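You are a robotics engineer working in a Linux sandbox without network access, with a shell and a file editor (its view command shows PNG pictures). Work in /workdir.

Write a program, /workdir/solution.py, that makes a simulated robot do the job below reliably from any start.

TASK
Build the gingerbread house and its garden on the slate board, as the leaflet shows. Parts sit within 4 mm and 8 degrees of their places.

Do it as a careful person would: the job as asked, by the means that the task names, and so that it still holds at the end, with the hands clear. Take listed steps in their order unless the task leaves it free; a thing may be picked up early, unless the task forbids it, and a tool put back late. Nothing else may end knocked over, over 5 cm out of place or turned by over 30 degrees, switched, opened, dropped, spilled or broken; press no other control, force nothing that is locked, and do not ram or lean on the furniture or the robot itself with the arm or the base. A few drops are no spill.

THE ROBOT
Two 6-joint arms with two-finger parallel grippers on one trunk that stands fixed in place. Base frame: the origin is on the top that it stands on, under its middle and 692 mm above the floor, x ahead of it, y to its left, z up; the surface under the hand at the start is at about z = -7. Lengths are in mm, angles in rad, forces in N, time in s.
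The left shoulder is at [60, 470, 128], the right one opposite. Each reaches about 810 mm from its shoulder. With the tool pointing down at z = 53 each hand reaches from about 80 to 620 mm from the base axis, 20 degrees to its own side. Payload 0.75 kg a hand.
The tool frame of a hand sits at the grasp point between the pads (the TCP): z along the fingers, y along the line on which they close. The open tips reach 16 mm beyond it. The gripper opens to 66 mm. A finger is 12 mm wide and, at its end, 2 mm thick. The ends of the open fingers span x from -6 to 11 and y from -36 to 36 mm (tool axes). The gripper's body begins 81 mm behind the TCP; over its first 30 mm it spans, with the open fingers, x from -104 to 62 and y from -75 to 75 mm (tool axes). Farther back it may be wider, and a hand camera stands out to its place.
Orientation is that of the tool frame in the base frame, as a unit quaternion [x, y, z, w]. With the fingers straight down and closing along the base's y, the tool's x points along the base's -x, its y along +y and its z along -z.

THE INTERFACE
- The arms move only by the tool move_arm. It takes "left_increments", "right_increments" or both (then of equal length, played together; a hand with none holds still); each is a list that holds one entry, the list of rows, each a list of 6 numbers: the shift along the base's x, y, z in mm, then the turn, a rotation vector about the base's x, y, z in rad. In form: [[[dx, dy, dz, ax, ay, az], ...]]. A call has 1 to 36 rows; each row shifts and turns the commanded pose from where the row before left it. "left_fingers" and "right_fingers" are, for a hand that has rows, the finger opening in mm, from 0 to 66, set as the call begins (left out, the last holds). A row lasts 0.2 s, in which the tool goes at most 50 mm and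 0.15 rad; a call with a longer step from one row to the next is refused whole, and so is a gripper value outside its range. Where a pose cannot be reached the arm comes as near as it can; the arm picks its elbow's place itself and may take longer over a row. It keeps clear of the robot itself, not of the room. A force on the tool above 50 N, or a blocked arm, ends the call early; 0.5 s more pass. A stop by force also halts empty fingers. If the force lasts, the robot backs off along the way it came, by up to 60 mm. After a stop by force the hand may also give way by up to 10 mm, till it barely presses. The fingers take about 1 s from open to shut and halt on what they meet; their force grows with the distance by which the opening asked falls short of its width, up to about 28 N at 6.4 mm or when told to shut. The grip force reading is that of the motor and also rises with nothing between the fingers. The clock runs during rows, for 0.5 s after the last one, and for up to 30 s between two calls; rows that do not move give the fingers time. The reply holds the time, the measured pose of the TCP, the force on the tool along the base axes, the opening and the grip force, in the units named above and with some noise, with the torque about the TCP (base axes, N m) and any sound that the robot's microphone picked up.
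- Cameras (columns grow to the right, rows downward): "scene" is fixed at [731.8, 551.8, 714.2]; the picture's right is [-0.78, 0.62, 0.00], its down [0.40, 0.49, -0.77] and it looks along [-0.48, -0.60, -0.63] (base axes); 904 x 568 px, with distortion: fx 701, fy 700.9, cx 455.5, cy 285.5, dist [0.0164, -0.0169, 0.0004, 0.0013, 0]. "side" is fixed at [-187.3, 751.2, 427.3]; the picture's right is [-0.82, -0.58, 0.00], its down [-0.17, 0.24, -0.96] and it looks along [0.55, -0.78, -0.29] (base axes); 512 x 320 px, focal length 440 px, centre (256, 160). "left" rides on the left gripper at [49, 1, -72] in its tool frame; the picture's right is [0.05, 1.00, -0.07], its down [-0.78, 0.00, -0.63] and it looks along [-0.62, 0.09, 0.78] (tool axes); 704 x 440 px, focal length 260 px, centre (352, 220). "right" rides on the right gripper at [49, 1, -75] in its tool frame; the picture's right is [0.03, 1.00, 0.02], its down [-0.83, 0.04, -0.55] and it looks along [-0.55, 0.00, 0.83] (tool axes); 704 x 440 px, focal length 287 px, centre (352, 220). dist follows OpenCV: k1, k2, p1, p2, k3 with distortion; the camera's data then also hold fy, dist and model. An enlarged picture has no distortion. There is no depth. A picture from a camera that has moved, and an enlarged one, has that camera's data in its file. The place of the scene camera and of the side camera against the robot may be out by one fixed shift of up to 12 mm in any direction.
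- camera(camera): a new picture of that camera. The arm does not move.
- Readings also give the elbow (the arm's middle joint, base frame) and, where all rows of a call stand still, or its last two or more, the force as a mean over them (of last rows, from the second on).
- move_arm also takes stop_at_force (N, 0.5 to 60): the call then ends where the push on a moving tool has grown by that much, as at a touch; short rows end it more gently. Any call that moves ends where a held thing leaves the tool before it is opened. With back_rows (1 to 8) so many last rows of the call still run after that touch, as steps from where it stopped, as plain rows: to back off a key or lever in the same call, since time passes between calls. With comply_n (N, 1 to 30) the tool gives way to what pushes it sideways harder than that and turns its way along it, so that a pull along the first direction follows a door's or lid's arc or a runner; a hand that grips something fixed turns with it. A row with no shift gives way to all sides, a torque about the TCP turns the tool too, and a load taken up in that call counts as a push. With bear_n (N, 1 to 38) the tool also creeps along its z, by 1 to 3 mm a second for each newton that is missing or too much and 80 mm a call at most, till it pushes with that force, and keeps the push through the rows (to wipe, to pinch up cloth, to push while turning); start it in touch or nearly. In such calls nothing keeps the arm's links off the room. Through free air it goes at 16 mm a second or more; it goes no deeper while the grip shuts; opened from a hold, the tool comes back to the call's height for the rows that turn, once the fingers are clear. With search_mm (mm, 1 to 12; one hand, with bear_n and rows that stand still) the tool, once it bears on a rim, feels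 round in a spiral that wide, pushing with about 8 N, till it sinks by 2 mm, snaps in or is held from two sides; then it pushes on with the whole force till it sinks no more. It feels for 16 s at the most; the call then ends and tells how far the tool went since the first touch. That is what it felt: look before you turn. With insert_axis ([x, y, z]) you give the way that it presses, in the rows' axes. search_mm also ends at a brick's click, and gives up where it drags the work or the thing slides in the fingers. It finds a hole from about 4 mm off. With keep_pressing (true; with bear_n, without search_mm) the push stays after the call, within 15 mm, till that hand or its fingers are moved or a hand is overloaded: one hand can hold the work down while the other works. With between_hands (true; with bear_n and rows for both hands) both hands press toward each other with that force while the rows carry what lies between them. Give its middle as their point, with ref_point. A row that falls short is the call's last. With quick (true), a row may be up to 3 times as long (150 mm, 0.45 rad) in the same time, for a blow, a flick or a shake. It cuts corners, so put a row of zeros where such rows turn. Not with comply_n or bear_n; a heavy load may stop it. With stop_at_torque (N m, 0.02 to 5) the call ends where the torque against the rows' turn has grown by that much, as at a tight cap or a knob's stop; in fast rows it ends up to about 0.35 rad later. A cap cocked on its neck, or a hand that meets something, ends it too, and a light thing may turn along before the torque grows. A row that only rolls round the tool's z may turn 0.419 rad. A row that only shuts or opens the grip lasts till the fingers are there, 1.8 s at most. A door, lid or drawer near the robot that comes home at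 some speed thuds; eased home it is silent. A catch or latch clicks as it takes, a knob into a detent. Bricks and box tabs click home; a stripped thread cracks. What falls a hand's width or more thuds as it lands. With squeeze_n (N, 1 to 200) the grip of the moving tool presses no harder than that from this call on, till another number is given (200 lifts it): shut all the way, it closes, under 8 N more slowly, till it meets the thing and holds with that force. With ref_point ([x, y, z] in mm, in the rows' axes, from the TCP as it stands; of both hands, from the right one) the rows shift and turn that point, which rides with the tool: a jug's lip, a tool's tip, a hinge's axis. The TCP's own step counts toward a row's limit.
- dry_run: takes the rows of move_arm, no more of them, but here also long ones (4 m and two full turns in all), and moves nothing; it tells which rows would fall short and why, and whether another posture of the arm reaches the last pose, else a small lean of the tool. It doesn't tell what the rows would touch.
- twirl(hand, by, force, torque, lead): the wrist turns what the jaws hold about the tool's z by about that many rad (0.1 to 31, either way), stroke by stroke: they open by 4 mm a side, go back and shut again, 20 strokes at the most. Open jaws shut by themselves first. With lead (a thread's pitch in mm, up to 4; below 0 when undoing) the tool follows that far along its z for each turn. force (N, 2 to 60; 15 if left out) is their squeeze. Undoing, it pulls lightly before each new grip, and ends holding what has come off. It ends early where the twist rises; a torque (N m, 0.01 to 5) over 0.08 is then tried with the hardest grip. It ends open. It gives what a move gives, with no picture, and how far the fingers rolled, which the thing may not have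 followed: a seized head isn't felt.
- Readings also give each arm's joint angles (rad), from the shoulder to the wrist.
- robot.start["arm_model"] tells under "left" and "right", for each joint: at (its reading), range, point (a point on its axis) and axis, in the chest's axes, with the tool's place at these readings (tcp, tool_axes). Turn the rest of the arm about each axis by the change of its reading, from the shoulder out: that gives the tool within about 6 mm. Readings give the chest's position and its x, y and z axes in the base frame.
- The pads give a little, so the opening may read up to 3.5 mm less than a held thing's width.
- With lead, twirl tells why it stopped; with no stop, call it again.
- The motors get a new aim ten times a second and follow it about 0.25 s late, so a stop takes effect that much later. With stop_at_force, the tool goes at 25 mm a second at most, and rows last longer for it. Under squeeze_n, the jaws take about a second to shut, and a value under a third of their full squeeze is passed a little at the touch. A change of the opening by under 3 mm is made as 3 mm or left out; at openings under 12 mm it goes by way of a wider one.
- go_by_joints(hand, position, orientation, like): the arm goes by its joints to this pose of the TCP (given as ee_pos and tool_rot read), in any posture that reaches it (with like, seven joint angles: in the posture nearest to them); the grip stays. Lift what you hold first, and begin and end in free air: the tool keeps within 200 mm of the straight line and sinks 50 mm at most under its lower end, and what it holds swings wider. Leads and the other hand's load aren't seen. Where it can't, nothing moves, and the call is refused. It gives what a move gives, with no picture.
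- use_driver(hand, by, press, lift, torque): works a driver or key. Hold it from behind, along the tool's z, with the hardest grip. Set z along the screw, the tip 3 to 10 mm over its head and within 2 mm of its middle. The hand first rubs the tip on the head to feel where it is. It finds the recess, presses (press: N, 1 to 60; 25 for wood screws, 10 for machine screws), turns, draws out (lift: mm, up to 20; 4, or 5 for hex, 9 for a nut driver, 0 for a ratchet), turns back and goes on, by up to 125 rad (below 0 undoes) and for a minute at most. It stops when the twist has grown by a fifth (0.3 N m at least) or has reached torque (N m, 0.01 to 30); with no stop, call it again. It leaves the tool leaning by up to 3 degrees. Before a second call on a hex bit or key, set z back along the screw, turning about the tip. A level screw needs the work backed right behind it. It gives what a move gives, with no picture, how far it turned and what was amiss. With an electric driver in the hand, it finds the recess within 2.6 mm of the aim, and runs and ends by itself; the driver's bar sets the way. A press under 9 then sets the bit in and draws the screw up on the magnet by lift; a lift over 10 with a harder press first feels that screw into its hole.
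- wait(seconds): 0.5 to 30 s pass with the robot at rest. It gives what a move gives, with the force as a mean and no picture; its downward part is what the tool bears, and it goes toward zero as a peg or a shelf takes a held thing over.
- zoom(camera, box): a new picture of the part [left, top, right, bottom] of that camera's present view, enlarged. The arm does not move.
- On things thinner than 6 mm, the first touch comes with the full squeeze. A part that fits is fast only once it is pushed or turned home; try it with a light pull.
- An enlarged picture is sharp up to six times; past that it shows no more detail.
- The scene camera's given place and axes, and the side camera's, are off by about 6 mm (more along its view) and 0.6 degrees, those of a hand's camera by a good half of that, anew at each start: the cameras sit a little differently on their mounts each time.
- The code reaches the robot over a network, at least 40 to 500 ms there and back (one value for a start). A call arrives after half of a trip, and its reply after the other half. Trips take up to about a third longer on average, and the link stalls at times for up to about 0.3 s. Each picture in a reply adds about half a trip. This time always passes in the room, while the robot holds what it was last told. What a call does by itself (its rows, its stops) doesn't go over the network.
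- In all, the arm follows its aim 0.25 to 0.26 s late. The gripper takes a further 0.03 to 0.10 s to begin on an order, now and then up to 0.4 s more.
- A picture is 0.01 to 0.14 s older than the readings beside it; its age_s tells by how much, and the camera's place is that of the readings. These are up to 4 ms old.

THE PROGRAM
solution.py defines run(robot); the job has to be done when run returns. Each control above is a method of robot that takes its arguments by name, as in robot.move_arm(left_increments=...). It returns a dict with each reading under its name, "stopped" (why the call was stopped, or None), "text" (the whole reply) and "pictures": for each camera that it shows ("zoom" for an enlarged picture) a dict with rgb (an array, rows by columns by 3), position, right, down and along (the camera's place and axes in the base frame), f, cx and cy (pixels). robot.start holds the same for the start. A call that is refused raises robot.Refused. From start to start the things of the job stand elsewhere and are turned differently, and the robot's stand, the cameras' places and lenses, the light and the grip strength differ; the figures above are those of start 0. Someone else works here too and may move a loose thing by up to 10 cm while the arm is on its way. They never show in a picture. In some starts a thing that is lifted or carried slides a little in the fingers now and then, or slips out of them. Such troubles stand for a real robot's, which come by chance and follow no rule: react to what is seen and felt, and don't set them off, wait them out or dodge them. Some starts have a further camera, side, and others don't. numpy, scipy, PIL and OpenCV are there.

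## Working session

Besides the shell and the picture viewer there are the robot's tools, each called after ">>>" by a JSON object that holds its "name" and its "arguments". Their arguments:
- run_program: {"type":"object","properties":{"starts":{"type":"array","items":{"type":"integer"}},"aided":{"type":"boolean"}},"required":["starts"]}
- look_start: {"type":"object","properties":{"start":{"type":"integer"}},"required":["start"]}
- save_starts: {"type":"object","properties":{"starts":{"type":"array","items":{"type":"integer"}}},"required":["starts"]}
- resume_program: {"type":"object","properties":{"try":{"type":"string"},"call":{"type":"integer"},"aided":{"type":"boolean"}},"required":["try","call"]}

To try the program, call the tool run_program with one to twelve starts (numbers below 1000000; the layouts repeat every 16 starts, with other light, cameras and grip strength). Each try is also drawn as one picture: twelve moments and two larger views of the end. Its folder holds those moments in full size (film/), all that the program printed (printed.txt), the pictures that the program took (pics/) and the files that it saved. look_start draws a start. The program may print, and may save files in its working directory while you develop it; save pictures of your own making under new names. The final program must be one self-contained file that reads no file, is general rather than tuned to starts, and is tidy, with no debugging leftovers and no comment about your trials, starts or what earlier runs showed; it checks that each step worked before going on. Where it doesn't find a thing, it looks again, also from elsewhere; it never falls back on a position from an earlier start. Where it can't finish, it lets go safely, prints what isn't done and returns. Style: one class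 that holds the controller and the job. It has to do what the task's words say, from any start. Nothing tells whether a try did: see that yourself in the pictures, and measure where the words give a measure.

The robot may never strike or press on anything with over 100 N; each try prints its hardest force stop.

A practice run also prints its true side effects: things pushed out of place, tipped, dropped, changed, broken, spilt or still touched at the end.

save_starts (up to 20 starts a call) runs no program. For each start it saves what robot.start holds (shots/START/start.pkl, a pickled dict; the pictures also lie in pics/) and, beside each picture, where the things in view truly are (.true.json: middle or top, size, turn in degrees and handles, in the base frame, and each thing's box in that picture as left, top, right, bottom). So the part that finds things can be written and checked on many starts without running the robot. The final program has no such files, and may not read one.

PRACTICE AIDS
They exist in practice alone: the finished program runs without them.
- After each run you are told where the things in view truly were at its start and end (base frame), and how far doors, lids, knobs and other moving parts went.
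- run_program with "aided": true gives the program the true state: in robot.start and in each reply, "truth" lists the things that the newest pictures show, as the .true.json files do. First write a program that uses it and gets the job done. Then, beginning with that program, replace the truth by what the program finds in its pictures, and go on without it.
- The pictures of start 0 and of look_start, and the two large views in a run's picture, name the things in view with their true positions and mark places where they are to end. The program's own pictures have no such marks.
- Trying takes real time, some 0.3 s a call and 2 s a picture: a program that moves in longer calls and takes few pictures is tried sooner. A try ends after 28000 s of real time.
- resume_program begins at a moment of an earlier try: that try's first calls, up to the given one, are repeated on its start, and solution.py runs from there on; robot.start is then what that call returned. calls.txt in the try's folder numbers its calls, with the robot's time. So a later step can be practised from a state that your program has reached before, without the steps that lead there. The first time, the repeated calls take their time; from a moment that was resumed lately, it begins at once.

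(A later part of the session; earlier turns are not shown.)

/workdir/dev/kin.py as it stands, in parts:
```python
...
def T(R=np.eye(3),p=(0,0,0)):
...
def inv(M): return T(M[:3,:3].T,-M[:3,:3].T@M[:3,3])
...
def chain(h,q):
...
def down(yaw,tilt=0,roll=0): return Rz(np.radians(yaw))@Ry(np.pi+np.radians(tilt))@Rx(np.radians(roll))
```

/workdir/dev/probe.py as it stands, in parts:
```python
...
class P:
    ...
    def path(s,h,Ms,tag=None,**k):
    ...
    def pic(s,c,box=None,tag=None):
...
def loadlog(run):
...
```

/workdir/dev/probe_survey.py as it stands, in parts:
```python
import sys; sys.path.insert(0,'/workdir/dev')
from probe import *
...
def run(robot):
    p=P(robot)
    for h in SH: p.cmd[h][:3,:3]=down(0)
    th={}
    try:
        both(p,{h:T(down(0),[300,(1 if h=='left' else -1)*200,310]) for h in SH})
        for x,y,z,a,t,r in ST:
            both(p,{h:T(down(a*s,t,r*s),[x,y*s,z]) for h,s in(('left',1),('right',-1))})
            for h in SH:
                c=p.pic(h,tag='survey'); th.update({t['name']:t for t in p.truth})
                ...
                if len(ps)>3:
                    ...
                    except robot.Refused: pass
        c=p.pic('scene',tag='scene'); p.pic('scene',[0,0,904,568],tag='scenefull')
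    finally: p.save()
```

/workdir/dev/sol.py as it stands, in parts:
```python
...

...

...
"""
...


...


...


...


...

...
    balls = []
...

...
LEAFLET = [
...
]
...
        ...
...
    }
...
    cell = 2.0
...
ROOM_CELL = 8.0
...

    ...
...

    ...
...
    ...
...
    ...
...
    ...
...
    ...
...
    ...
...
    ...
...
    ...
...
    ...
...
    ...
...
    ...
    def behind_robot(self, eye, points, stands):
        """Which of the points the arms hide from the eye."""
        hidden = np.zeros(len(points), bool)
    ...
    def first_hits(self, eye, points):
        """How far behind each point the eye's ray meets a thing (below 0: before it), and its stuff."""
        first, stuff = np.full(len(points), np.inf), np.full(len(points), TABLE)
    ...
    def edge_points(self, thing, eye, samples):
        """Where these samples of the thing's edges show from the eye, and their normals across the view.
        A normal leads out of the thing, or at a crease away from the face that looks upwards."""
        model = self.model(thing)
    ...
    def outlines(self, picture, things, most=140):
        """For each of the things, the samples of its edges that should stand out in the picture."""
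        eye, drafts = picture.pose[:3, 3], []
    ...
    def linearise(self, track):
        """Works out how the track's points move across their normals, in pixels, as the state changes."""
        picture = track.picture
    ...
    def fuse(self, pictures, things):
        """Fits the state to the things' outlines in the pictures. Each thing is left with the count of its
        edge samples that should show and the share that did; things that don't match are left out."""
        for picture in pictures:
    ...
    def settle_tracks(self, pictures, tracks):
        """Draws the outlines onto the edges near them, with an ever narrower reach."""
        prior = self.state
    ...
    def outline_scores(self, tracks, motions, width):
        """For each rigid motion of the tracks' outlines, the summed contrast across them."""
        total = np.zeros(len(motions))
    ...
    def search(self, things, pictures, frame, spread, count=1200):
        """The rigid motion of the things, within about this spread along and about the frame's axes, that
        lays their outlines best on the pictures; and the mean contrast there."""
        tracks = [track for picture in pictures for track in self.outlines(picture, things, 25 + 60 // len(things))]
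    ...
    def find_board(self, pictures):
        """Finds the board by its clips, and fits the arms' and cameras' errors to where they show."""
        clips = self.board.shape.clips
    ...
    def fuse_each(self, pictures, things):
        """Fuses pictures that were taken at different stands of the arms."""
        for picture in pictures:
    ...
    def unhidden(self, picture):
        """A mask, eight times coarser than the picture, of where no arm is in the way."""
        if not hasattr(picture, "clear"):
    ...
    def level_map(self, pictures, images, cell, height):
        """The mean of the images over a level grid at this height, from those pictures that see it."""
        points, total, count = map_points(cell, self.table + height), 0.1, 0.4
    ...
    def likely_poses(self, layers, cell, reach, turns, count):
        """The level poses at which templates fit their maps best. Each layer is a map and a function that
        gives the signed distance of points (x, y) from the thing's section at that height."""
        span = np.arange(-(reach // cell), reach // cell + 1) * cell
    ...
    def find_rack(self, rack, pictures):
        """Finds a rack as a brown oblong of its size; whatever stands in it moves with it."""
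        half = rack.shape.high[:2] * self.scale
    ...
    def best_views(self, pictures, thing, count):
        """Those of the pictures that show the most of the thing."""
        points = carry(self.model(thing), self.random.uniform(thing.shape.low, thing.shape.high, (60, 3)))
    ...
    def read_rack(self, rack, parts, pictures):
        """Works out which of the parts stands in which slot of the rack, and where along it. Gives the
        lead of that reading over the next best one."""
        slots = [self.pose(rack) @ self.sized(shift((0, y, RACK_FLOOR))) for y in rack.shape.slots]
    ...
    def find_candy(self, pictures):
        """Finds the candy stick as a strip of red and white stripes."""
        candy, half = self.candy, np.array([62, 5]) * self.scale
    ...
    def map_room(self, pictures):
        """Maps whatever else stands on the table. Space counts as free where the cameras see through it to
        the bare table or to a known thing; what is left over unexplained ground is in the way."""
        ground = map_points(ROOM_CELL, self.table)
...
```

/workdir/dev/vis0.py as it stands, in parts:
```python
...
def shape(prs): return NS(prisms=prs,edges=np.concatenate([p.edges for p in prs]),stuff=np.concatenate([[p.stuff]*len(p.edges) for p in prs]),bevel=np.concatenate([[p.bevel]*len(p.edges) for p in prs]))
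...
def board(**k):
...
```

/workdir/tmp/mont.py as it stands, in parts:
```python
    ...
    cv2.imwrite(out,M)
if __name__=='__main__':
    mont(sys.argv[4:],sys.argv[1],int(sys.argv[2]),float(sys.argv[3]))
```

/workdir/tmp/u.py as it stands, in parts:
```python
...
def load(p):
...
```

View /workdir/tmp/a.png

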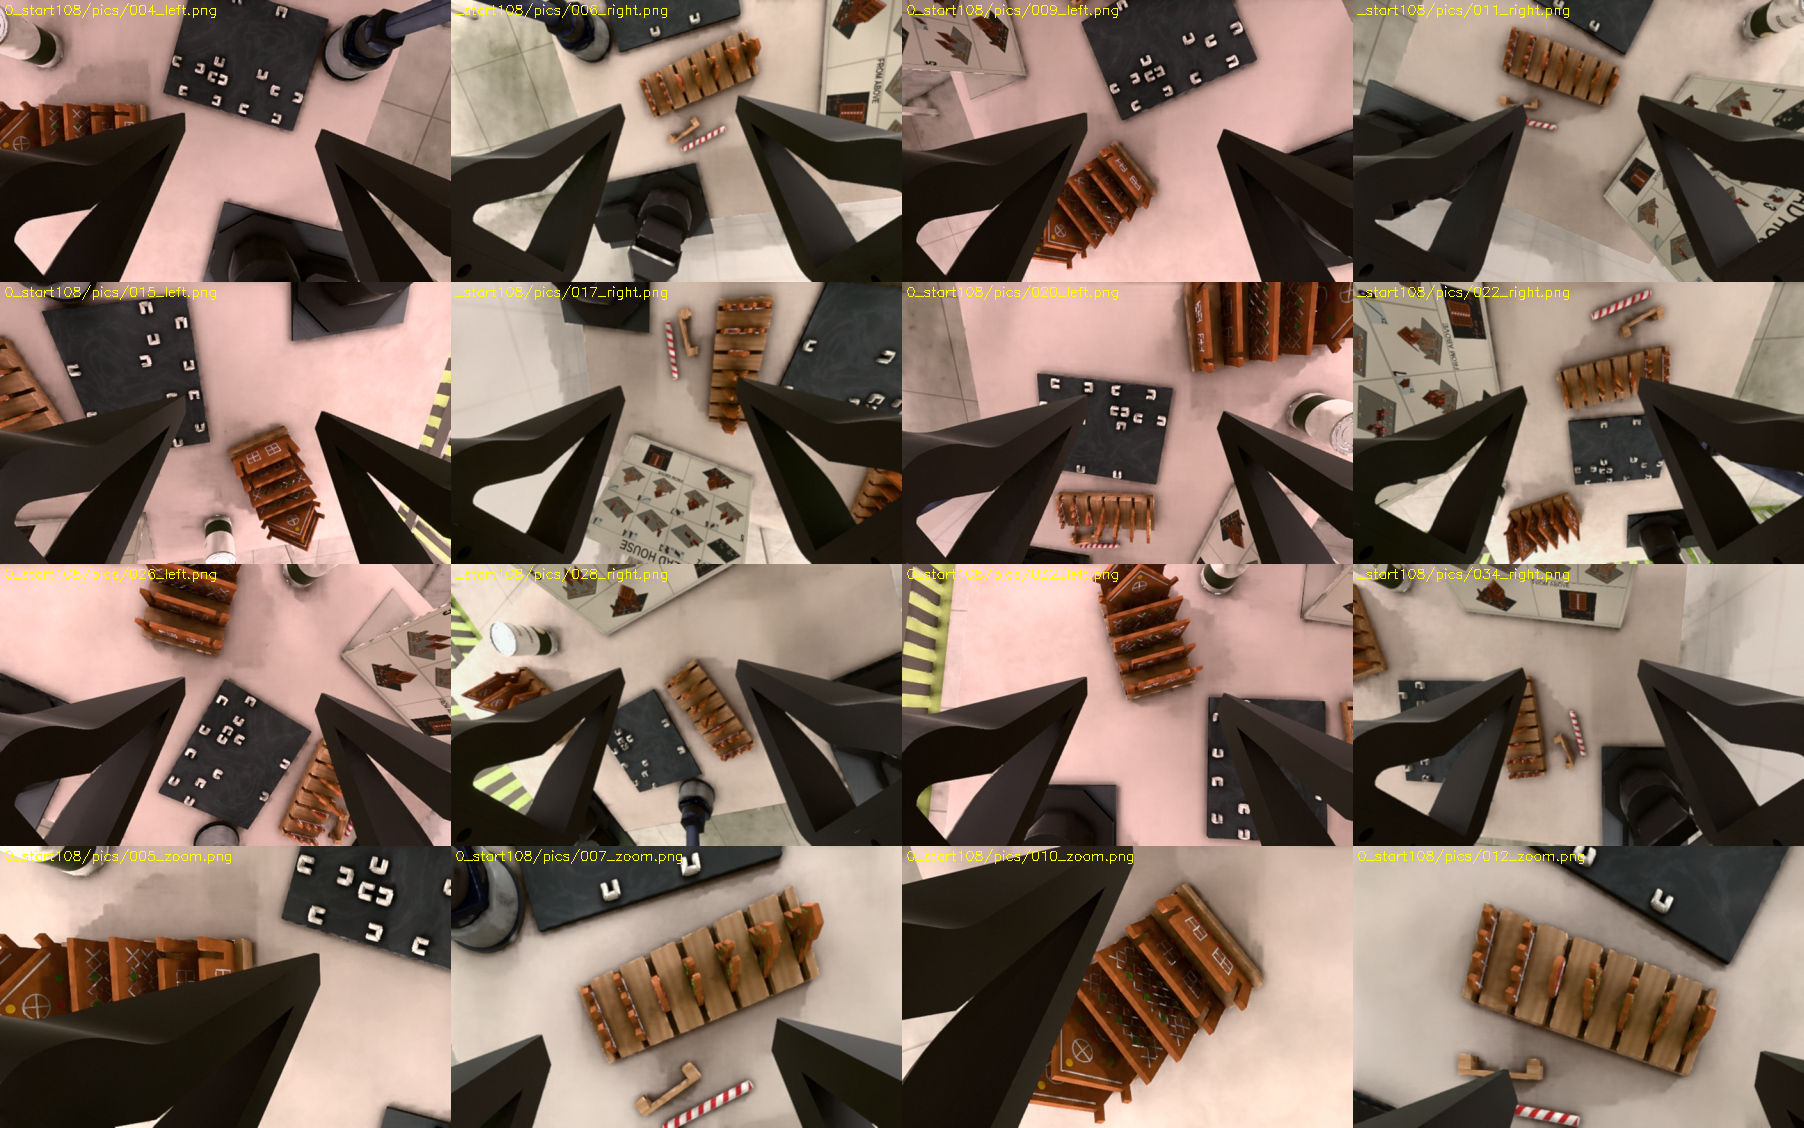

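```bash
mkdir -p /workdir/src && cd /workdir && cat > src/10_math.py <<'E'
"""Builds the gingerbread house and its garden on the slate board.

One Kalman filter holds the size of the kit, the errors of both arms and of the cameras, and the pose
of every thing. It is fed by matching the things' outlines to the pictures. Grips and paths are planned
against that model, and every part is guided into its place by sight and checked there.

Lengths are in mm and angles in rad. Poses are 4 x 4 matrices. Shapes are given at the kit's nominal
size; a biscuit's x runs along its foot, its y through its thickness and its z upwards.
"""
import itertools
from types import SimpleNamespace as Record

import cv2
import numpy as np
from scipy import ndimage
from scipy.optimize import linear_sum_assignment
from scipy.spatial import ConvexHull
from scipy.spatial.distance import cdist
from scipy.spatial.transform import Rotation

# ---------------------------------------------------------------------------------------------- poses

X, Y, Z = np.eye(3)


def length(v):
    return np.linalg.norm(v, axis=-1)


def unit(v):
    return v / np.maximum(length(v), 1e-12)[..., None]


def dot(a, b):
    return (a * b).sum(-1)


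def shift(v):
    """The pose, or stack of poses, that shifts by v."""
    v = np.asarray(v, float)
    pose = np.tile(np.eye(4), v.shape[:-1] + (1, 1))
    pose[..., :3, 3] = v
    return pose


def turn(axis, angle):
    """The pose, or stack of poses, that turns about the axis numbered 0, 1 or 2."""
    pose = np.tile(np.eye(4), np.shape(angle) + (1, 1))
    i, j = (axis + 1) % 3, (axis + 2) % 3
    pose[..., i, i] = pose[..., j, j] = np.cos(angle)
    pose[..., j, i] = np.sin(angle)
    pose[..., i, j] = -pose[..., j, i]
    return pose


def twist(v):
    """The pose, or stack of poses, of a shift and a rotation vector."""
    v = np.array(v, float)
    pose = shift(v[..., :3])
    pose[..., :3, :3] = Rotation.from_rotvec(v[..., 3:]).as_matrix()
    return pose


def step_between(a, b):
    """The shift and the rotation vector, in the outer axes, that lead from pose a to pose b."""
    rotation = Rotation.from_matrix(b[..., :3, :3] @ np.swapaxes(a[..., :3, :3], -1, -2))
    return np.concatenate([b[..., :3, 3] - a[..., :3, 3], rotation.as_rotvec()], -1)


def blend(a, b, shares):
    """Poses on the straight way from pose a to pose b."""
    return shift(a[:3, 3]) @ twist(np.outer(shares, step_between(a, b))) @ shift(-a[:3, 3]) @ a


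def inverse(pose):
    return np.linalg.inv(pose)


def carry(pose, points):
    """Points moved by a pose, or by each of a stack of poses."""
    points = np.asarray(points, float)
    if points.ndim == 1:
        return pose[..., :3, :3] @ points + pose[..., :3, 3]
    return points @ np.swapaxes(pose[..., :3, :3], -1, -2) + pose[..., None, :3, 3]


def adjoint(pose):
    """Maps a small twist in the pose's own frame to the same motion in the base frame."""
    axes = pose[:3, :3]
    out = np.zeros((6, 6))
    out[:3, :3] = out[3:, 3:] = axes
    out[:3, 3:] = np.cross(pose[:3, 3], axes.T).T
    return out


def corners(low, high):
    return np.array(list(itertools.product(*zip(low, high))), float)


# ---------------------------------------------------------------------------------------------- robot

SHOULDER = np.array([60.0, 470.0, 128.1])
UPPER_ARM, FOREARM, HAND = np.array([60.0, 0.0, 300.0]), 300.0, 199.8
JOINT_AXES = (2, 1, 1, 2, 1, 2)
JOINT_LOW = np.array([-2.6, -0.65, 0.36, -2.6, 0.25, -3.0])
JOINT_HIGH = np.array([2.6, 1.17, 2.85, 2.6, 2.14, 3.0])
PAD = np.array([4.2, 0.0, 9.0])  # the middle of the pads in the tool frame
FINGER = np.array([[16.5, -1, 9.5, 0, 2], [-20, -13, 20, 2.5, 19], [-45, -22, 35, 4.3, 27],
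                   [-72, -18, 28, 5, 28]])  # sections: z, from x, to x, from y, to y
LINK_BOXES = [(0, (-75, -75, -135), (75, 75, -45)), (0, (-45, -55, -45), (45, 55, 35)),
              (1, (-22, -35, 0), (22, 35, 300)), (1, (-22, -50, 275), (85, 50, 325)),
              (2, (-25, -38, -25), (25, 38, 320)), (4, (-38, -36, -15), (38, 36, 68)),
              (5, (-38, -20, -132), (20, 20, -97)), (5, (-16, -77, -98), (24, 77, -72)),
              (5, (-110, -23, -137), (-38, 23, -95)), (5, (24, -11, -94), (63, 11, -70))]
LINK_BALLS = np.array([(0, 0, 0, -90, 85), (0, 0, 0, 0, 60), (2, 0, 0, 0, 58)]
                      + [(1, 0, 0, z, 42) for z in (90, 160, 230, 295)]
                      + [(2, 0, 0, z, 40) for z in (60, 110, 160, 210, 255, 300)]
                      + [(5, 4, y, -85, 24) for y in range(-63, 64, 21)]
                      + [(5, 52, 0, -82, 14), (5, 35, 0, -84, 10), (5, -85, 0, -116, 34), (5, -50, 0, -120, 24),
                         (5, -8, 0, -115, 36), (5, 0, 0, -155, 44)], float)  # link, x, y, z, radius


def link_frames(q):
    """The six links' poses in the shoulder's frame, the tool last; q may be a stack."""
    q = np.asarray(q, float)
    frames = [turn(2, q[..., 0])]
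    frames.append(frames[-1] @ turn(1, q[..., 1]))
    frames.append(frames[-1] @ shift(UPPER_ARM) @ turn(1, q[..., 2]))
    frames.append(frames[-1] @ shift(FOREARM * Z) @ turn(2, q[..., 3]))
    frames.append(frames[-1] @ turn(1, q[..., 4]))
    frames.append(frames[-1] @ turn(2, q[..., 5]) @ shift(HAND * Z))
    return np.stack(frames, -3)


def solve_joints(tool):
    """Joint angles for a tool pose, or a stack of them, in the shoulder's frame."""
    wrist = tool[..., :3, 3] - HAND * tool[..., :3, 2]
    upper, crook = length(UPPER_ARM), np.arctan2(UPPER_ARM[0], UPPER_ARM[2])
    bend = np.arccos(np.clip((dot(wrist, wrist) - upper ** 2 - FOREARM ** 2) / (2 * upper * FOREARM), -1, 1))
    waist = np.arctan2(wrist[..., 1], wrist[..., 0])
    shoulder = (np.arctan2(length(wrist[..., :2]), wrist[..., 2]) - crook
                - np.arctan2(FOREARM * np.sin(bend), upper + FOREARM * np.cos(bend)))
    hand = turn(1, -shoulder - bend - crook) @ turn(2, -waist) @ tool
    return np.stack([waist, shoulder, bend + crook, np.arctan2(hand[..., 1, 2], hand[..., 0, 2]),
                     np.arccos(np.clip(hand[..., 2, 2], -1, 1)), np.arctan2(hand[..., 2, 1], -hand[..., 2, 0])], -1)


def joint_room(q):
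    """How far the joints are from their nearest limit."""
    return np.minimum(q - JOINT_LOW, JOINT_HIGH - q).min(-1)


def joint_loads(q):
    """The share of its greatest gravity torque that each joint bears."""
    frames = link_frames(q)
    weight = carry(frames[..., 5, :, :], (-12, 0, -110))
    return np.stack([-np.cross(frames[..., i, :3, axis], weight - frames[..., i, :3, 3])[..., 2] / reach
                     for i, (axis, reach) in enumerate(zip(JOINT_AXES, (600, 600, 350, 90, 90, 90)))], -1)


def hull_planes(points):
    return np.unique(ConvexHull(points).equations.round(6), axis=0)


def finger_solids(side):
    """The bounding planes of the two convex pieces of a shut finger."""
    sections = [[(x, side * y, z) for x in (x0, x1) for y in (y0, y1)] for z, x0, x1, y0, y1 in FINGER]
    return [hull_planes(np.concatenate(sections[:2])), hull_planes(np.concatenate(sections[1:]))]


def finger_balls(gap):
    """Balls (x, y, z, radius) that fill both fingers at this opening, in the tool frame."""
    balls = []
    for z in (15.3, 12.5, 9, 4, -2, -10, -20, -33, -47, -62):
        x0, x1, y0, y1 = (np.interp(-z, -FINGER[:, 0], column) for column in FINGER.T[1:])
        radius = (y1 - y0) / 2
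        for x, side in itertools.product(np.linspace(x0 + 0.8 * radius, x1 - 0.8 * radius, 2 + (z > 0)), (-1, 1)):
            balls.append((x, side * (gap + y0 + y1) / 2, z, radius))
    return np.array(balls)


LINK_SOLIDS = [(link, hull_planes(corners(low, high))) for link, low, high in LINK_BOXES]
FINGER_SOLIDS = [(side, planes) for side in (-1, 1) for planes in finger_solids(side)]


def crosses(planes, start, ends, margin):
    """Whether the lines from start to the ends run into a convex solid that is grown by the margin."""
    outside = planes[:, :3] @ start + planes[:, 3] - margin
    rate = planes[:, :3] @ (ends - start).T + 1e-12
    at = -outside[:, None] / rate
    enter, leave = np.where(rate < 0, at, -np.inf).max(0), np.where(rate > 0, at, np.inf).min(0)
    return (enter < leave) & (enter > 0) & (enter < 1)


E
cat > src/20_shapes.py <<'E'
# --------------------------------------------------------------------------------------------- shapes

TABLE, GINGER, WOOD, CLIP, SLATE, SUGAR = range(6)
THICK, SLAB, CLIP_HEIGHT, RACK_FLOOR, RACK_TOP, CANDY_RADIUS = 6.0, 10.0, 9.0, 14.0, 28.0, 6.0
FIELD_RIM, FIELD_GRAIN = 40, 2  # a prism's distance field reaches this far and has so many cells a mm


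def prism(polygon, thick, stuff, frame=np.eye(4), bevel=0.4, spacing=2.0):
    """A polygon in x and z, drawn out along y. Each edge sample holds its place, its direction and the
    normals of the two faces that meet there."""
    polygon = np.array(polygon, float)
    if cv2.contourArea(polygon.astype(np.float32), True) < 0:
        polygon = polygon[::-1]
    vertices = np.insert(polygon, 1, 0, axis=1)
    sides = np.roll(vertices, -1, 0) - vertices
    normals = np.cross(Y, unit(sides))

    def shares(span):
        count = max(1, int(span / spacing))
        return (np.arange(count) + 0.5) / count

    edges = []
    for i, (vertex, side) in enumerate(zip(vertices, sides)):
        edges += [(vertex + side * share + face * thick / 2, unit(side), normals[i], face)
                  for face in (-Y, Y) for share in shares(length(side))]
        if normals[i - 1] @ unit(side) < -0.1:
            edges += [(vertex + Y * thick * (share - 0.5), Y, normals[i - 1], normals[i]) for share in shares(thick)]
    edges = np.array(edges) @ frame[:3, :3].T
    edges[:, 0] += frame[:3, 3]
    low, high = vertices.min(0) - Y * thick / 2, vertices.max(0) + Y * thick / 2
    field = None
    if len(polygon) > 4:
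        xs, zs = (np.arange(low[i] - FIELD_RIM, high[i] + FIELD_RIM, 1 / FIELD_GRAIN) for i in (0, 2))
        contour = polygon.astype(np.float32)
        field = -np.array([[cv2.pointPolygonTest(contour, (x, z), True) for z in zs] for x in xs])
    return Record(edges=edges, low=low, high=high, field=field, back=inverse(frame), stuff=stuff, bevel=bevel)


def block(middle, size, stuff, frame=np.eye(4), **finish):
    x, z = size[0] / 2, size[2] / 2
    return prism([(-x, -z), (x, -z), (x, z), (-x, z)], size[1], stuff, frame @ shift(middle), **finish)


def polygon_distance(solid, points):
    """The signed distance from a prism's polygon, for points in the prism's own frame."""
    if solid.field is None:
        beyond = np.maximum(solid.low - points, points - solid.high)[..., ::2]
        return length(np.maximum(beyond, 0)) + np.minimum(beyond.max(-1), 0)
    cells = np.rint((points - solid.low + FIELD_RIM)[..., ::2] * FIELD_GRAIN).astype(int)
    cells = np.clip(cells, 0, np.array(solid.field.shape) - 1)
    return solid.field[cells[..., 0], cells[..., 1]]


def shape_distance(shape, points):
    """The signed distance of points from a shape, up to FIELD_RIM."""
    out = np.full(points.shape[:-1], float(FIELD_RIM))
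    near = (np.maximum(shape.low - points, points - shape.high) < FIELD_RIM).all(-1)
    if near.any():
        points, best = points[near], out[near]
        for solid in shape.bulk:
            local = carry(solid.back, points)
            flat, across = polygon_distance(solid, local), np.abs(local[:, 1]) - solid.high[1]
            outside = np.hypot(np.maximum(flat, 0), np.maximum(across, 0))
            best = np.minimum(best, outside + np.minimum(np.maximum(flat, across), 0))
        out[near] = best
    return out


def box_span(low, high, start, rays):
    """Which rays meet a box, and at what multiples of themselves they enter and leave it."""
    rays = rays.T + 1e-12
    a, b = (low - start)[:, None] / rays, (high - start)[:, None] / rays
    enter, leave = np.minimum(a, b).max(0), np.maximum(a, b).min(0)
    met = np.flatnonzero((enter < leave) & (leave > 0))
    return met, enter[met], leave[met]


def shape_hits(shape, start, rays):
    """At what multiple of itself each ray first meets a shape, and the stuff that it meets."""
    first, stuff = np.full(len(rays), np.inf), np.full(len(rays), TABLE)
    near = box_span(shape.low, shape.high, start, rays)[0]
    for solid in shape.solids if len(near) else ():
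        origin, local = carry(solid.back, start), rays[near] @ solid.back[:3, :3].T
        met, enter, leave = box_span(solid.low, solid.high, origin, local)
        if len(met) and solid.field is not None:
            at = enter[:, None] + (leave - enter)[:, None] * np.linspace(0, 1, 16)
            inside = polygon_distance(solid, origin + at[..., None] * local[met, None]) < 0
            enter = np.where(inside, at, np.inf).min(1)
        closer = enter < first[near[met]]
        first[near[met][closer]], stuff[near[met][closer]] = enter[closer], solid.stuff
    return first, stuff


def make_shape(solids, bulk=None, **more):
    """A rigid set of prisms; bulk is a coarser set that is used for clearances."""
    counts = [len(solid.edges) for solid in solids]
    box = np.concatenate([carry(inverse(solid.back), corners(solid.low, solid.high)) for solid in solids])
    return Record(solids=solids, bulk=bulk or solids, low=box.min(0), high=box.max(0),
                  middle=(box.min(0) + box.max(0)) / 2, edges=np.concatenate([solid.edges for solid in solids]),
                  stuff=np.repeat([solid.stuff for solid in solids], counts),
                  bevel=np.repeat([solid.bevel for solid in solids], counts), **more)


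def biscuit(half, holds):
    """A biscuit from the right half of its outline; holds are the spots (x, z) fit for the pads."""
    polygon = half + [(-x, z) for x, z in half[::-1] if x > 0]
    return make_shape([prism(polygon, THICK, GINGER)], holds=holds + [(-x, z) for x, z in holds if x > 0])


def slot(x, mouth, end):
    """The outline of a chamfered slot, from its left lip to its right one."""
    lip = mouth + 2.2 * np.sign(end - mouth)
    return [(x - 5.5, mouth), (x - 3.9, lip), (x - 3.9, end), (x + 3.9, end), (x + 3.9, lip), (x + 5.5, mouth)]


def rack_shape(width, pitch, contents, gap=7.6):
    slots = (np.arange(len(contents)) - (len(contents) - 1) / 2) * pitch
    end = slots[-1] + 14
    solids = [block((0, 0, RACK_FLOOR / 2), (width, 2 * end, RACK_FLOOR), WOOD, spacing=5, bevel=1.0)]
    for y0, y1 in zip(np.r_[-end, slots + gap / 2], np.r_[slots - gap / 2, end]):
        solids.append(block((0, (y0 + y1) / 2, (RACK_FLOOR + RACK_TOP) / 2), (width, y1 - y0, RACK_TOP - RACK_FLOOR),
                            WOOD, spacing=5, bevel=1.0))
    return make_shape(solids, [block((0, 0, RACK_TOP / 2), (width, 2 * end, RACK_TOP), WOOD, spacing=50)],
                      slots=slots, contents=contents)


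def standing(x, y, quarter=0):
    return shift((x, y, SLAB)) @ turn(2, quarter * np.pi / 2)


def sloping(side):
    return standing(0, 40, side) @ shift(135 * Z) @ turn(0, -np.pi / 4) @ shift((0, -THICK / 2, -88.9))


# The leaflet's steps: each part's kind, its place on the board, and how high above that place its foot
# meets a clip or a slot on the way down.
LEAFLET = [
    [("toadstool", standing(-42, -62), (9,))] + [("fence", standing(x, -108), (9,)) for x in (-68, 68)],
    [("lower tree half", standing(x, -52), (9,)) for x in (-110, 110)],
    [("upper tree half", standing(x, -52, 1), (84, 42)) for x in (-110, 110)],
    [("side wall", standing(x, 40, 1), (9,)) for x in (-48, 48)],
    [("gable", standing(0, y), (80, 40)) for y in (-12, 92)],
    [("roof panel", sloping(side), ()) for side in (-1, 1)],
    [("candy stick", standing(0, 40, 1) @ shift(136.2 * Z), ())],
]
CLIPPED = {"toadstool": 14.4, "fence": 40.4, "lower tree half": 28.4, "side wall": 70.4}  # middle to clip's end


def board_shape():
    slab = block((0, 0, SLAB / 2), (300, 250, SLAB), SLATE, spacing=6, bevel=1.5)
    solids, bulk, clips = [slab], [slab], []
    for (kind, place, _), half_turn in itertools.product(itertools.chain(*LEAFLET), (0, np.pi)):
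        if kind in CLIPPED:
            frame = place @ turn(2, half_turn) @ shift((CLIPPED[kind], 0, CLIP_HEIGHT / 2))
            bars = [((2.9, 0, 0), (5.8, 19.9))] + [((-2.75, y, 0), (16.9, 6.6)) for y in (-6.75, 6.75)]
            solids += [block(at, size + (CLIP_HEIGHT,), CLIP, frame, spacing=4, bevel=2.5) for at, size in bars]
            bulk.append(block((-2.75, 0, 0), (16.9, 20, CLIP_HEIGHT), CLIP, frame, spacing=50))
            clips.append(carry(frame, (-2, 0, 1.5)))
    return make_shape(solids, bulk, clips=np.array(clips))


def kit_shapes():
    tree = [(28, 0), (28, 11), (15, 35), (23, 35), (11, 60), (18, 60), (9, 84)]
    cap = [(21 * np.cos(a), 26 + 21 * np.sin(a)) for a in np.arange(4) * np.pi / 8] + [(0, 47)]
    candy = block((0, 0, CANDY_RADIUS), (2 * CANDY_RADIUS, 130, 2 * CANDY_RADIUS), SUGAR, turn(2, np.pi / 2))
    shapes = {
        "fence": biscuit([(40, 0), (40, 32), (33, 40), (26, 32), (26, 26), (18, 26), (18, 32), (11, 40), (4, 32),
                          (4, 26)], [(11, 26.5), (32, 26.5)]),
        "toadstool": biscuit([(14, 0), (14, 11), (10, 11), (7, 26)] + cap, [(0, 35), (11, 35)]),
        "lower tree half": biscuit(tree + slot(0, 84, 42)[:2:-1], [(9.5, 66), (11, 43), (16, 12)]),
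        "upper tree half": biscuit(slot(0, 0, 42)[3:] + tree, [(0, 77), (12, 67), (14, 43), (16, 12)]),
        "side wall": biscuit([(70, 0), (70, 80)] + slot(52, 80, 40)[::-1], [(0, 64), (34, 64), (63, 66), (58, 30)]),
        "gable": biscuit(slot(48, 0, 40) + [(65, 0), (65, 60), (77.8, 72.8), (70.7, 79.9), (62.9, 72.1), (0, 135)],
                         [(0, 112), (20, 94), (44, 70), (53, 52)]),
        "roof panel": biscuit([(70, 0), (70, 88)], [(0, 80), (30, 80), (58, 77), (64.5, 62), (64.5, 44)]),
        "candy stick": make_shape([candy], holds=[(x, 9.5) for x in (0, -15, 15, -30, 30)]),
        "board": board_shape(),
        "wide rack": rack_shape(150, 43, 2 * ["side wall", "roof panel", "gable"]),
        "narrow rack": rack_shape(100, 40, ["toadstool"] + 2 * ["fence", "lower tree half", "upper tree half"]),
    }
    stick = shapes["candy stick"]  # its long edges are rounded off fully; of its ends only the rims' tips count
    lengthwise = np.abs(stick.edges[:, 1, 0]) > 0.5
    kept = lengthwise | (length(stick.edges[:, 0, 1:] - (0, CANDY_RADIUS)) < CANDY_RADIUS + 0.2)
    stick.edges, stick.stuff = stick.edges[kept], stick.stuff[kept]
    stick.bevel = np.where(lengthwise, CANDY_RADIUS, 0.5)[kept]
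    return shapes


E
cat > src/30_image.py <<'E'
# ------------------------------------------------------------------------------------------- pictures

WARMER, COOLER, BRIGHTER, DARKER, UNLIKE, NO_CUE = range(6)  # how the inside of an outline stands out
CUES = np.full((6, 6), NO_CUE)  # by the stuff inside and the stuff behind
CUES[GINGER, [TABLE, WOOD, CLIP, SLATE]] = CUES[WOOD, [TABLE, CLIP, SLATE]] = WARMER
CUES[CLIP, GINGER], CUES[CLIP, SLATE], CUES[SLATE, TABLE], CUES[SUGAR, :SUGAR] = COOLER, BRIGHTER, DARKER, UNLIKE
FULL_WARMTH, FULL_LIGHT = 0.4, 0.45  # the contrasts at which an edge counts in full


def camera_pose(data):
    pose = shift(data["position"])
    pose[:3, :3] = Rotation.from_matrix(np.array([data["right"], data["down"], data["along"]]).T).as_matrix()
    return pose


def warmth(rgb):
    return np.log((rgb[..., 0] + 8) / (rgb[..., 2] + 8))


def light(rgb):
    return np.log(rgb[..., 0] + rgb[..., 1] + rgb[..., 2] + 45)


def project(picture, points):
    """The pixels and the depths of points in the base frame."""
    local = carry(inverse(picture.pose), points)
    return local[..., :2] / np.maximum(local[..., 2:], 1) * picture.f + picture.centre, local[..., 2]


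def in_frame(picture, pixels, depth, rim=5):
    return (depth > 15) & (pixels >= rim).all(-1) & (pixels < picture.size - 1 - rim).all(-1)


def pick(image, pixels):
    """The image's values at the nearest pixels."""
    columns = np.clip(pixels[..., 0] + 0.5, 0, image.shape[1] - 1).astype(np.int32)
    rows = np.clip(pixels[..., 1] + 0.5, 0, image.shape[0] - 1).astype(np.int32)
    return image[rows, columns]


def edge_candidates(picture, pixels, normals, cues, reach):
    """Looks along each normal for edges: their offsets in pixels, and how well each fits the cue."""
    offsets = np.arange(-np.ceil(reach) - 3, np.ceil(reach) + 3.1, 0.5)
    profile = 0
    for aside in (-1.5, 0, 1.5):
        at = (pixels + aside * normals[:, ::-1] * (-1, 1))[:, None] + offsets[:, None] * normals[:, None]
        profile = profile + cv2.remap(picture.rgb, at.astype(np.float32), None, cv2.INTER_LINEAR,
                                      borderMode=cv2.BORDER_REPLICATE) / 3
    slope = length(profile[:, 7:-3] - profile[:, 3:-7])
    before, here, after = slope[:, :-2], slope[:, 1:-1], slope[:, 2:]
    peak = (here > before) & (here >= after)
    where = offsets[6:-6] + 0.25 * peak * (before - after) / np.minimum(before - 2 * here + after, -1e-6)
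    warm, lit = warmth(profile) / FULL_WARMTH, light(profile) / FULL_LIGHT
    warm, lit = warm[:, 2:-10] - warm[:, 10:-2], lit[:, 2:-10] - lit[:, 10:-2]
    fit = np.choose(cues[:, None], [warm, -warm, lit + np.minimum(warm + 1.5, 0), -lit, here / 40])
    return where, np.clip(fit, 0, 1) ** 2 * peak * np.clip(here / 12, 0, 1)


def contrast(picture, inner, outer, cues):
    """How well the colours at pairs of pixels inside and outside an outline fit its cues, up to 1."""
    inside, outside = pick(picture.tones, inner), pick(picture.tones, outer)
    warm, lit = inside[..., 0] - outside[..., 0], inside[..., 1] - outside[..., 1]
    fit = warm * np.array([1, -1, 0, 0, 0])[cues] + lit * np.array([0, 0, 1, -1, 0])[cues]
    if (cues == UNLIKE).any():
        fit = np.where(cues == UNLIKE, np.maximum(warm, 2 * lit), fit)
    return np.clip(fit, -0.3, 1)


def balanced(picture):
    """The picture's colours as multiples of the pale table top's."""
    few = picture.rgb[::6, ::6].reshape(-1, 3)
    darkest = few.min(1)
    return (picture.rgb + 8) / (np.median(few[darkest > 0.6 * np.percentile(darkest, 92)], axis=0) + 8)


def brownness(picture, least):
    """From 0 to 1: how surely each pixel is brown by at least that much."""
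    red, green, blue = np.moveaxis(np.log(balanced(picture)), -1, 0)
    return np.clip(np.minimum((red - blue - least) / 0.15 + 0.5, (green - blue) / 0.1), 0, 1) * (red > green)


def stripiness(picture):
    """From 0 to 1: how surely each pixel lies among red and white stripes."""
    red, green, blue = np.moveaxis(np.log(balanced(picture)), -1, 0)
    is_red = (red - green > 0.4) & (green - blue < 0.15 * (red - green) + 0.1) & (red > -1.0)
    is_white = (np.minimum(green, blue) > -0.55) & ~is_red
    spread = picture.f / 90
    shares = [cv2.GaussianBlur(mask.astype(np.float32), (0, 0), spread) for mask in (is_red, is_white)]
    return np.clip(np.minimum(*shares) / 0.2, 0, 1)


def bare_table(picture):
    """The pixels that show the bare table: wide, smooth patches of its own colour."""
    colour = np.log(cv2.GaussianBlur(balanced(picture), (0, 0), 0.7))
    red, green, blue = np.moveaxis(colour, -1, 0)
    slope = np.hypot(cv2.Sobel(colour, -1, 1, 0), cv2.Sobel(colour, -1, 0, 1)).max(-1) / 8
    slack = 0.07 + 0.25 * np.maximum(-green, 0)
    plain = (np.abs(red - green) < slack) & (np.abs(blue - green) < slack) & (green > -0.9) & (green < 0.4)
    plain = cv2.erode((plain & (slope < 0.028)).astype(np.uint8), np.ones((5, 5)))
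    _, labels, stats, _ = cv2.connectedComponentsWithStats(plain, connectivity=4)
    wide = stats[:, cv2.CC_STAT_AREA] > 2500
    wide[0] = False
    return cv2.dilate(wide[labels].astype(np.uint8), np.ones((7, 7))) > 0


MAP_LOW, MAP_HIGH = np.array([-60.0, -640.0]), np.array([760.0, 640.0])  # the part of the table that is searched


def map_points(cell, z):
    """A level grid of points over the table, indexed by x and y."""
    xs, ys = (np.arange(low, high, cell) for low, high in zip(MAP_LOW, MAP_HIGH))
    return np.stack(np.broadcast_arrays(xs[:, None], ys[None], z), -1)


def match_clips(picture, clips, height):
    """Finds the pattern of the board's white clips. Gives the indices of those seen, their pixels, and
    the board's place and turn as complex numbers; or None."""
    cell = 2.0
    pixels, depth = project(picture, map_points(cell, height))
    seen = in_frame(picture, pixels, depth, 1)
    pale = np.log(cv2.remap(picture.rgb.min(-1), pixels.astype(np.float32), None, cv2.INTER_LINEAR) + 10)
    pale[~seen] = pale.max()
    ground = cv2.morphologyEx(pale, cv2.MORPH_OPEN, np.ones((15, 15)))
    slate = (ground < np.percentile(pale[seen], 80) - 0.6) & (pick(brownness(picture, 0.4), pixels) < 0.5)
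    _, _, stats, middles = cv2.connectedComponentsWithStats(((pale - ground > 0.75) & seen).astype(np.uint8))
    middles = middles[(stats[:, 4] > 25) & (stats[:, 2:4].max(1) < 22) & (stats[:, 2:4].min(1) > 5)]
    middles = middles[pick(cv2.blur(slate.astype(np.float32), (25, 25)), middles) > 0.6][:60]
    if len(middles) < 6:
        return None
    blobs = (middles[:, ::-1] * cell + MAP_LOW) @ (1, 1j)
    model = clips[:, :2] @ (1, 1j)
    a, b = np.nonzero(np.triu(np.abs(model[:, None] - model) > 70))
    c, d = np.nonzero(np.abs(blobs[:, None] - blobs) > 50)
    factors = (blobs[d] - blobs[c])[:, None] / (model[b] - model[a])
    i, j = np.nonzero(np.abs(np.log(np.abs(factors))) < 0.22)
    if not len(i):
        return None
    factors, places = factors[i, j], blobs[c[i]] - factors[i, j] * model[a[j]]
    misses = np.min([np.abs(places[:, None] + factors[:, None] * model - blob) for blob in blobs], 0)
    best = np.argmax(np.exp(-0.5 * (misses / 6) ** 2).sum(1))
    found = np.flatnonzero(misses[best] < 11)
    if len(found) < 7:
        return None
    nearest = blobs[np.abs((places[best] + factors[best] * model[found])[:, None] - blobs).argmin(1)]
    spots = project(picture, np.c_[nearest.real, nearest.imag, np.full(len(found), height)])[0]
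    return Record(picture=picture, found=found, pixels=spots, place=places[best], factor=factors[best])


E
cat > src/40_state.py <<'E'
# ---------------------------------------------------------------------------------------- the builder

# Standard deviations, as shifts along and turns about a thing's own axes.
ON_TABLE = np.array([6, 6, 0.2, 0.001, 0.001, 0.04])
NUDGED = np.array([0.7, 0.7, 0, 0, 0, 0.004])
IN_SLOT = np.array([1.5, 0.4, 0.2, 0.015, 0.003, 0.006])
IN_HAND = np.array([2.0, 0.6, 2.0, 0.015, 0.035, 0.015])
IN_PLACE = np.array([1.0, 0.7, 1.0, 0.03, 0.01, 0.012])
LYING = np.array([3, 3, 2, 0.04, 0.04, 0.04])
JOINT_NOISE = np.array([0.7, 0.7, 0.7, 1.0, 1.0, 1.0]) * 1e-3
ARM_ERRORS = np.r_[[0.045] * 6,  # the joints' zeros
                   0, 0.012, 0.008, 0.005, 0.005, 0,  # their give under the arm's weight
                   4, 4, 4, 0.008, 0.008, 0,  # the place of the shoulder
                   3.5, 3.5, 3.5, 0.006, 0.006, 0.006,  # the seat of the hand's camera
                   JOINT_NOISE]  # what the joints' readings miss just now


class Builder:
    """The controller and the job."""

    def __init__(self, robot):
        self.robot = robot
        self.random = np.random.default_rng(0)
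        self.shapes = kit_shapes()
        self.state, self.covariance = np.array([1.0, -6.0]), np.diag([0.04, 8.0]) ** 2
        self.cameras = {}
        self.arms = [self.make_arm("left", 1), self.make_arm("right", -1)]
        for name, data in robot.start["pictures"].items():
            arm = next((arm for arm in self.arms if arm.name == name), None)
            self.cameras[name] = Record(
                name=name, arm=arm, f=data["f"], centre=np.array([data["cx"], data["cy"]]),
                size=np.array(data["rgb"].shape[1::-1]),
                mount=(inverse(self.as_read(arm, arm.q)) if arm else np.eye(4)) @ camera_pose(data),
                index=arm.index[18:24] if arm else self.add_states([6, 6, 9, 0.012, 0.012, 0.012]))
        self.things, self.racks, self.parts = [], [], []
        self.board = self.candy = self.room = self.vacant = None
        self.places = [Record(step=step, kind=kind, pose=pose, gates=gates, part=None)
                       for step, entries in enumerate(LEAFLET) for kind, pose, gates in entries]

    def make_arm(self, name, side):
        arm = Record(name=name, side=side, shoulder=shift(SHOULDER * (1, side, 1)), held=None,
                     index=self.add_states(ARM_ERRORS), opening=66.0, sense=np.zeros(6))
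        self.read(arm, self.robot.start)
        arm.command = shift(self.as_read(arm, arm.q)[:3, 3]) @ turn(1, np.pi)
        return arm

    def read(self, arm, reply):
        mirror = np.array([-arm.side, 1, 1, -arm.side, 1, -arm.side])
        arm.q = np.delete(reply[arm.name + "_joint angles"], 2) * mirror
        arm.gap = reply[arm.name + "_finger_gap"]

    def other(self, arm):
        return self.arms[arm is self.arms[0]]

    # ------------------------------------------------------------------------------- the filter's state

    @property
    def scale(self):
        return self.state[0]

    @property
    def table(self):
        return self.state[1]

    def add_states(self, deviations):
        index = len(self.state) + np.arange(len(deviations))
        self.state = np.pad(self.state, (0, len(index)))
        self.covariance = np.pad(self.covariance, (0, len(index)))
        self.loosen(index, deviations)
        return index

    def loosen(self, index, deviations):
        self.covariance[index, index] += np.square(deviations)

    def forget(self, index, deviations):
        self.state[index] = self.covariance[index] = self.covariance[:, index] = 0
        self.loosen(index, deviations)

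    def add_thing(self, kind):
        return Record(kind=kind, shape=self.shapes[kind], index=self.add_states(np.zeros(6)), on=None, arm=None)

    def put(self, thing, pose, deviations, on=None, arm=None, pivot=np.zeros(3)):
        """Takes the thing to be at this pose, riding on another thing, in a hand or on the table."""
        self.remove(thing)
        self.things.append(thing)
        thing.on, thing.arm, thing.pivot = on, arm, pivot
        thing.seat = inverse(self.carrier_pose(thing)) @ pose @ shift(pivot)
        if on:
            thing.seat[:3, 3] /= self.scale
        if arm:
            arm.held = thing
        self.forget(thing.index, deviations)

    def remove(self, thing):
        """Takes the thing's whereabouts to be unknown."""
        self.things = [other for other in self.things if other is not thing]
        if thing.arm:
            thing.arm.held = None
        thing.on = thing.arm = None

    def riders(self, thing):
        return [other for other in self.things if other.on is thing]

    def as_read(self, arm, q):
        """The tool's pose as the robot itself reckons it from these joint readings."""
        return arm.shoulder @ link_frames(q)[..., 5, :, :]

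    def joint_errors(self, arm, q):
        errors = self.state[arm.index]
        return errors[:6] + errors[6:12] * joint_loads(q) + errors[24:]

    def arm_base(self, arm):
        return arm.shoulder @ twist(self.state[arm.index[12:18]])

    def links(self, arm, q):
        """Where the links truly are at these joint readings."""
        return self.arm_base(arm) @ link_frames(q + self.joint_errors(arm, q))

    def tool(self, arm):
        return self.links(arm, arm.q)[5]

    def joints_for(self, arm, tool):
        """The joint readings at which the tool truly has this pose, or these poses."""
        q = solve_joints(inverse(self.arm_base(arm)) @ tool)
        return q - self.joint_errors(arm, q - self.state[arm.index[:6]])

    def carrier_pose(self, thing):
        return self.pose(thing.on) if thing.on else self.tool(thing.arm) if thing.arm else shift(self.table * Z)

    def sized(self, pose):
        """A pose whose place is given at the kit's nominal size, at its true size."""
        return shift(pose[:3, 3] * (self.scale - 1)) @ pose

    def pose(self, thing):
        seat = self.sized(thing.seat) if thing.on else thing.seat
        return self.carrier_pose(thing) @ seat @ twist(self.state[thing.index]) @ shift(-thing.pivot)

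    def model(self, thing):
        """Maps the thing's nominal shape into the base frame."""
        return self.pose(thing) * (self.scale, self.scale, self.scale, 1)

    def middle(self, thing):
        return carry(self.model(thing), thing.shape.middle)

    def lens_pose(self, camera, q=None):
        base = self.links(camera.arm, camera.arm.q if q is None else q)[5] if camera.arm else np.eye(4)
        return base @ camera.mount @ twist(self.state[camera.index])

    def tool_motion(self, arm, q):
        """How the tool moves with each entry of the state: six rows of a twist and one of growth."""
        links = self.links(arm, q)
        axes = links[range(6), :3, JOINT_AXES]
        joints = np.r_[np.cross(links[:, :3, 3], axes).T, axes.T]
        motion = np.zeros((7, len(self.state)))
        motion[:6, arm.index] = np.c_[joints, joints * joint_loads(q), adjoint(self.arm_base(arm)),
                                      np.zeros((6, 6)), joints]
        return motion

    def lens_motion(self, picture):
        camera = picture.camera
        motion = self.tool_motion(camera.arm, picture.q) if camera.arm else np.zeros((7, len(self.state)))
        motion[:6, camera.index] = adjoint(picture.pose)
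        return motion

    def thing_motion(self, thing):
        pose = self.pose(thing)
        if thing.on:
            motion = self.thing_motion(thing.on)
        else:
            motion = self.tool_motion(thing.arm, thing.arm.q) if thing.arm else np.zeros((7, len(self.state)))
            motion[2, 1] = not thing.arm
            motion[[0, 1, 2, 6], 0] = np.r_[-pose[:3, 3], 1] / self.scale
        motion[:6, thing.index] = adjoint(pose @ shift(thing.pivot))
        return motion

    def correct(self, prior, tracks):
        """One Kalman step from the prior state; gives the new state and its covariance."""
        information, pull = np.zeros_like(self.covariance), np.zeros_like(prior)
        for track in tracks:
            weighted = track.rows.T * track.weights
            gathered = weighted @ track.rows @ track.motion
            information += track.motion.T @ gathered
            pull += track.motion.T @ (weighted @ track.offsets + gathered @ (track.state - prior))
        covariance = np.linalg.solve(np.eye(len(prior)) + self.covariance @ information, self.covariance)
        return prior + covariance @ pull, (covariance + covariance.T) / 2

E
cat > src/50_see.py <<'E'
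    # ------------------------------------------------------------------------------------------ seeing

    def snap(self, name, points=None, rim=25):
        """A picture from a camera, enlarged onto the points if any are given; None if it can't see them."""
        camera = self.cameras[name]
        pose = self.lens_pose(camera)
        low, high = np.zeros(2), camera.size
        if points is not None:
            pixels, depth = project(Record(pose=pose, f=camera.f, centre=camera.centre), points)
            if not in_frame(camera, pixels, depth).any():
                return None
            half = np.maximum(np.ptp(pixels, axis=0) / 2 + rim * camera.f / max(depth.mean(), 50), camera.size / 12)
            half = camera.size * min((half / camera.size).max(), 0.5)
            middle = np.clip((pixels.min(0) + pixels.max(0)) / 2, half, camera.size - half)
            low, high = middle - half, middle + half
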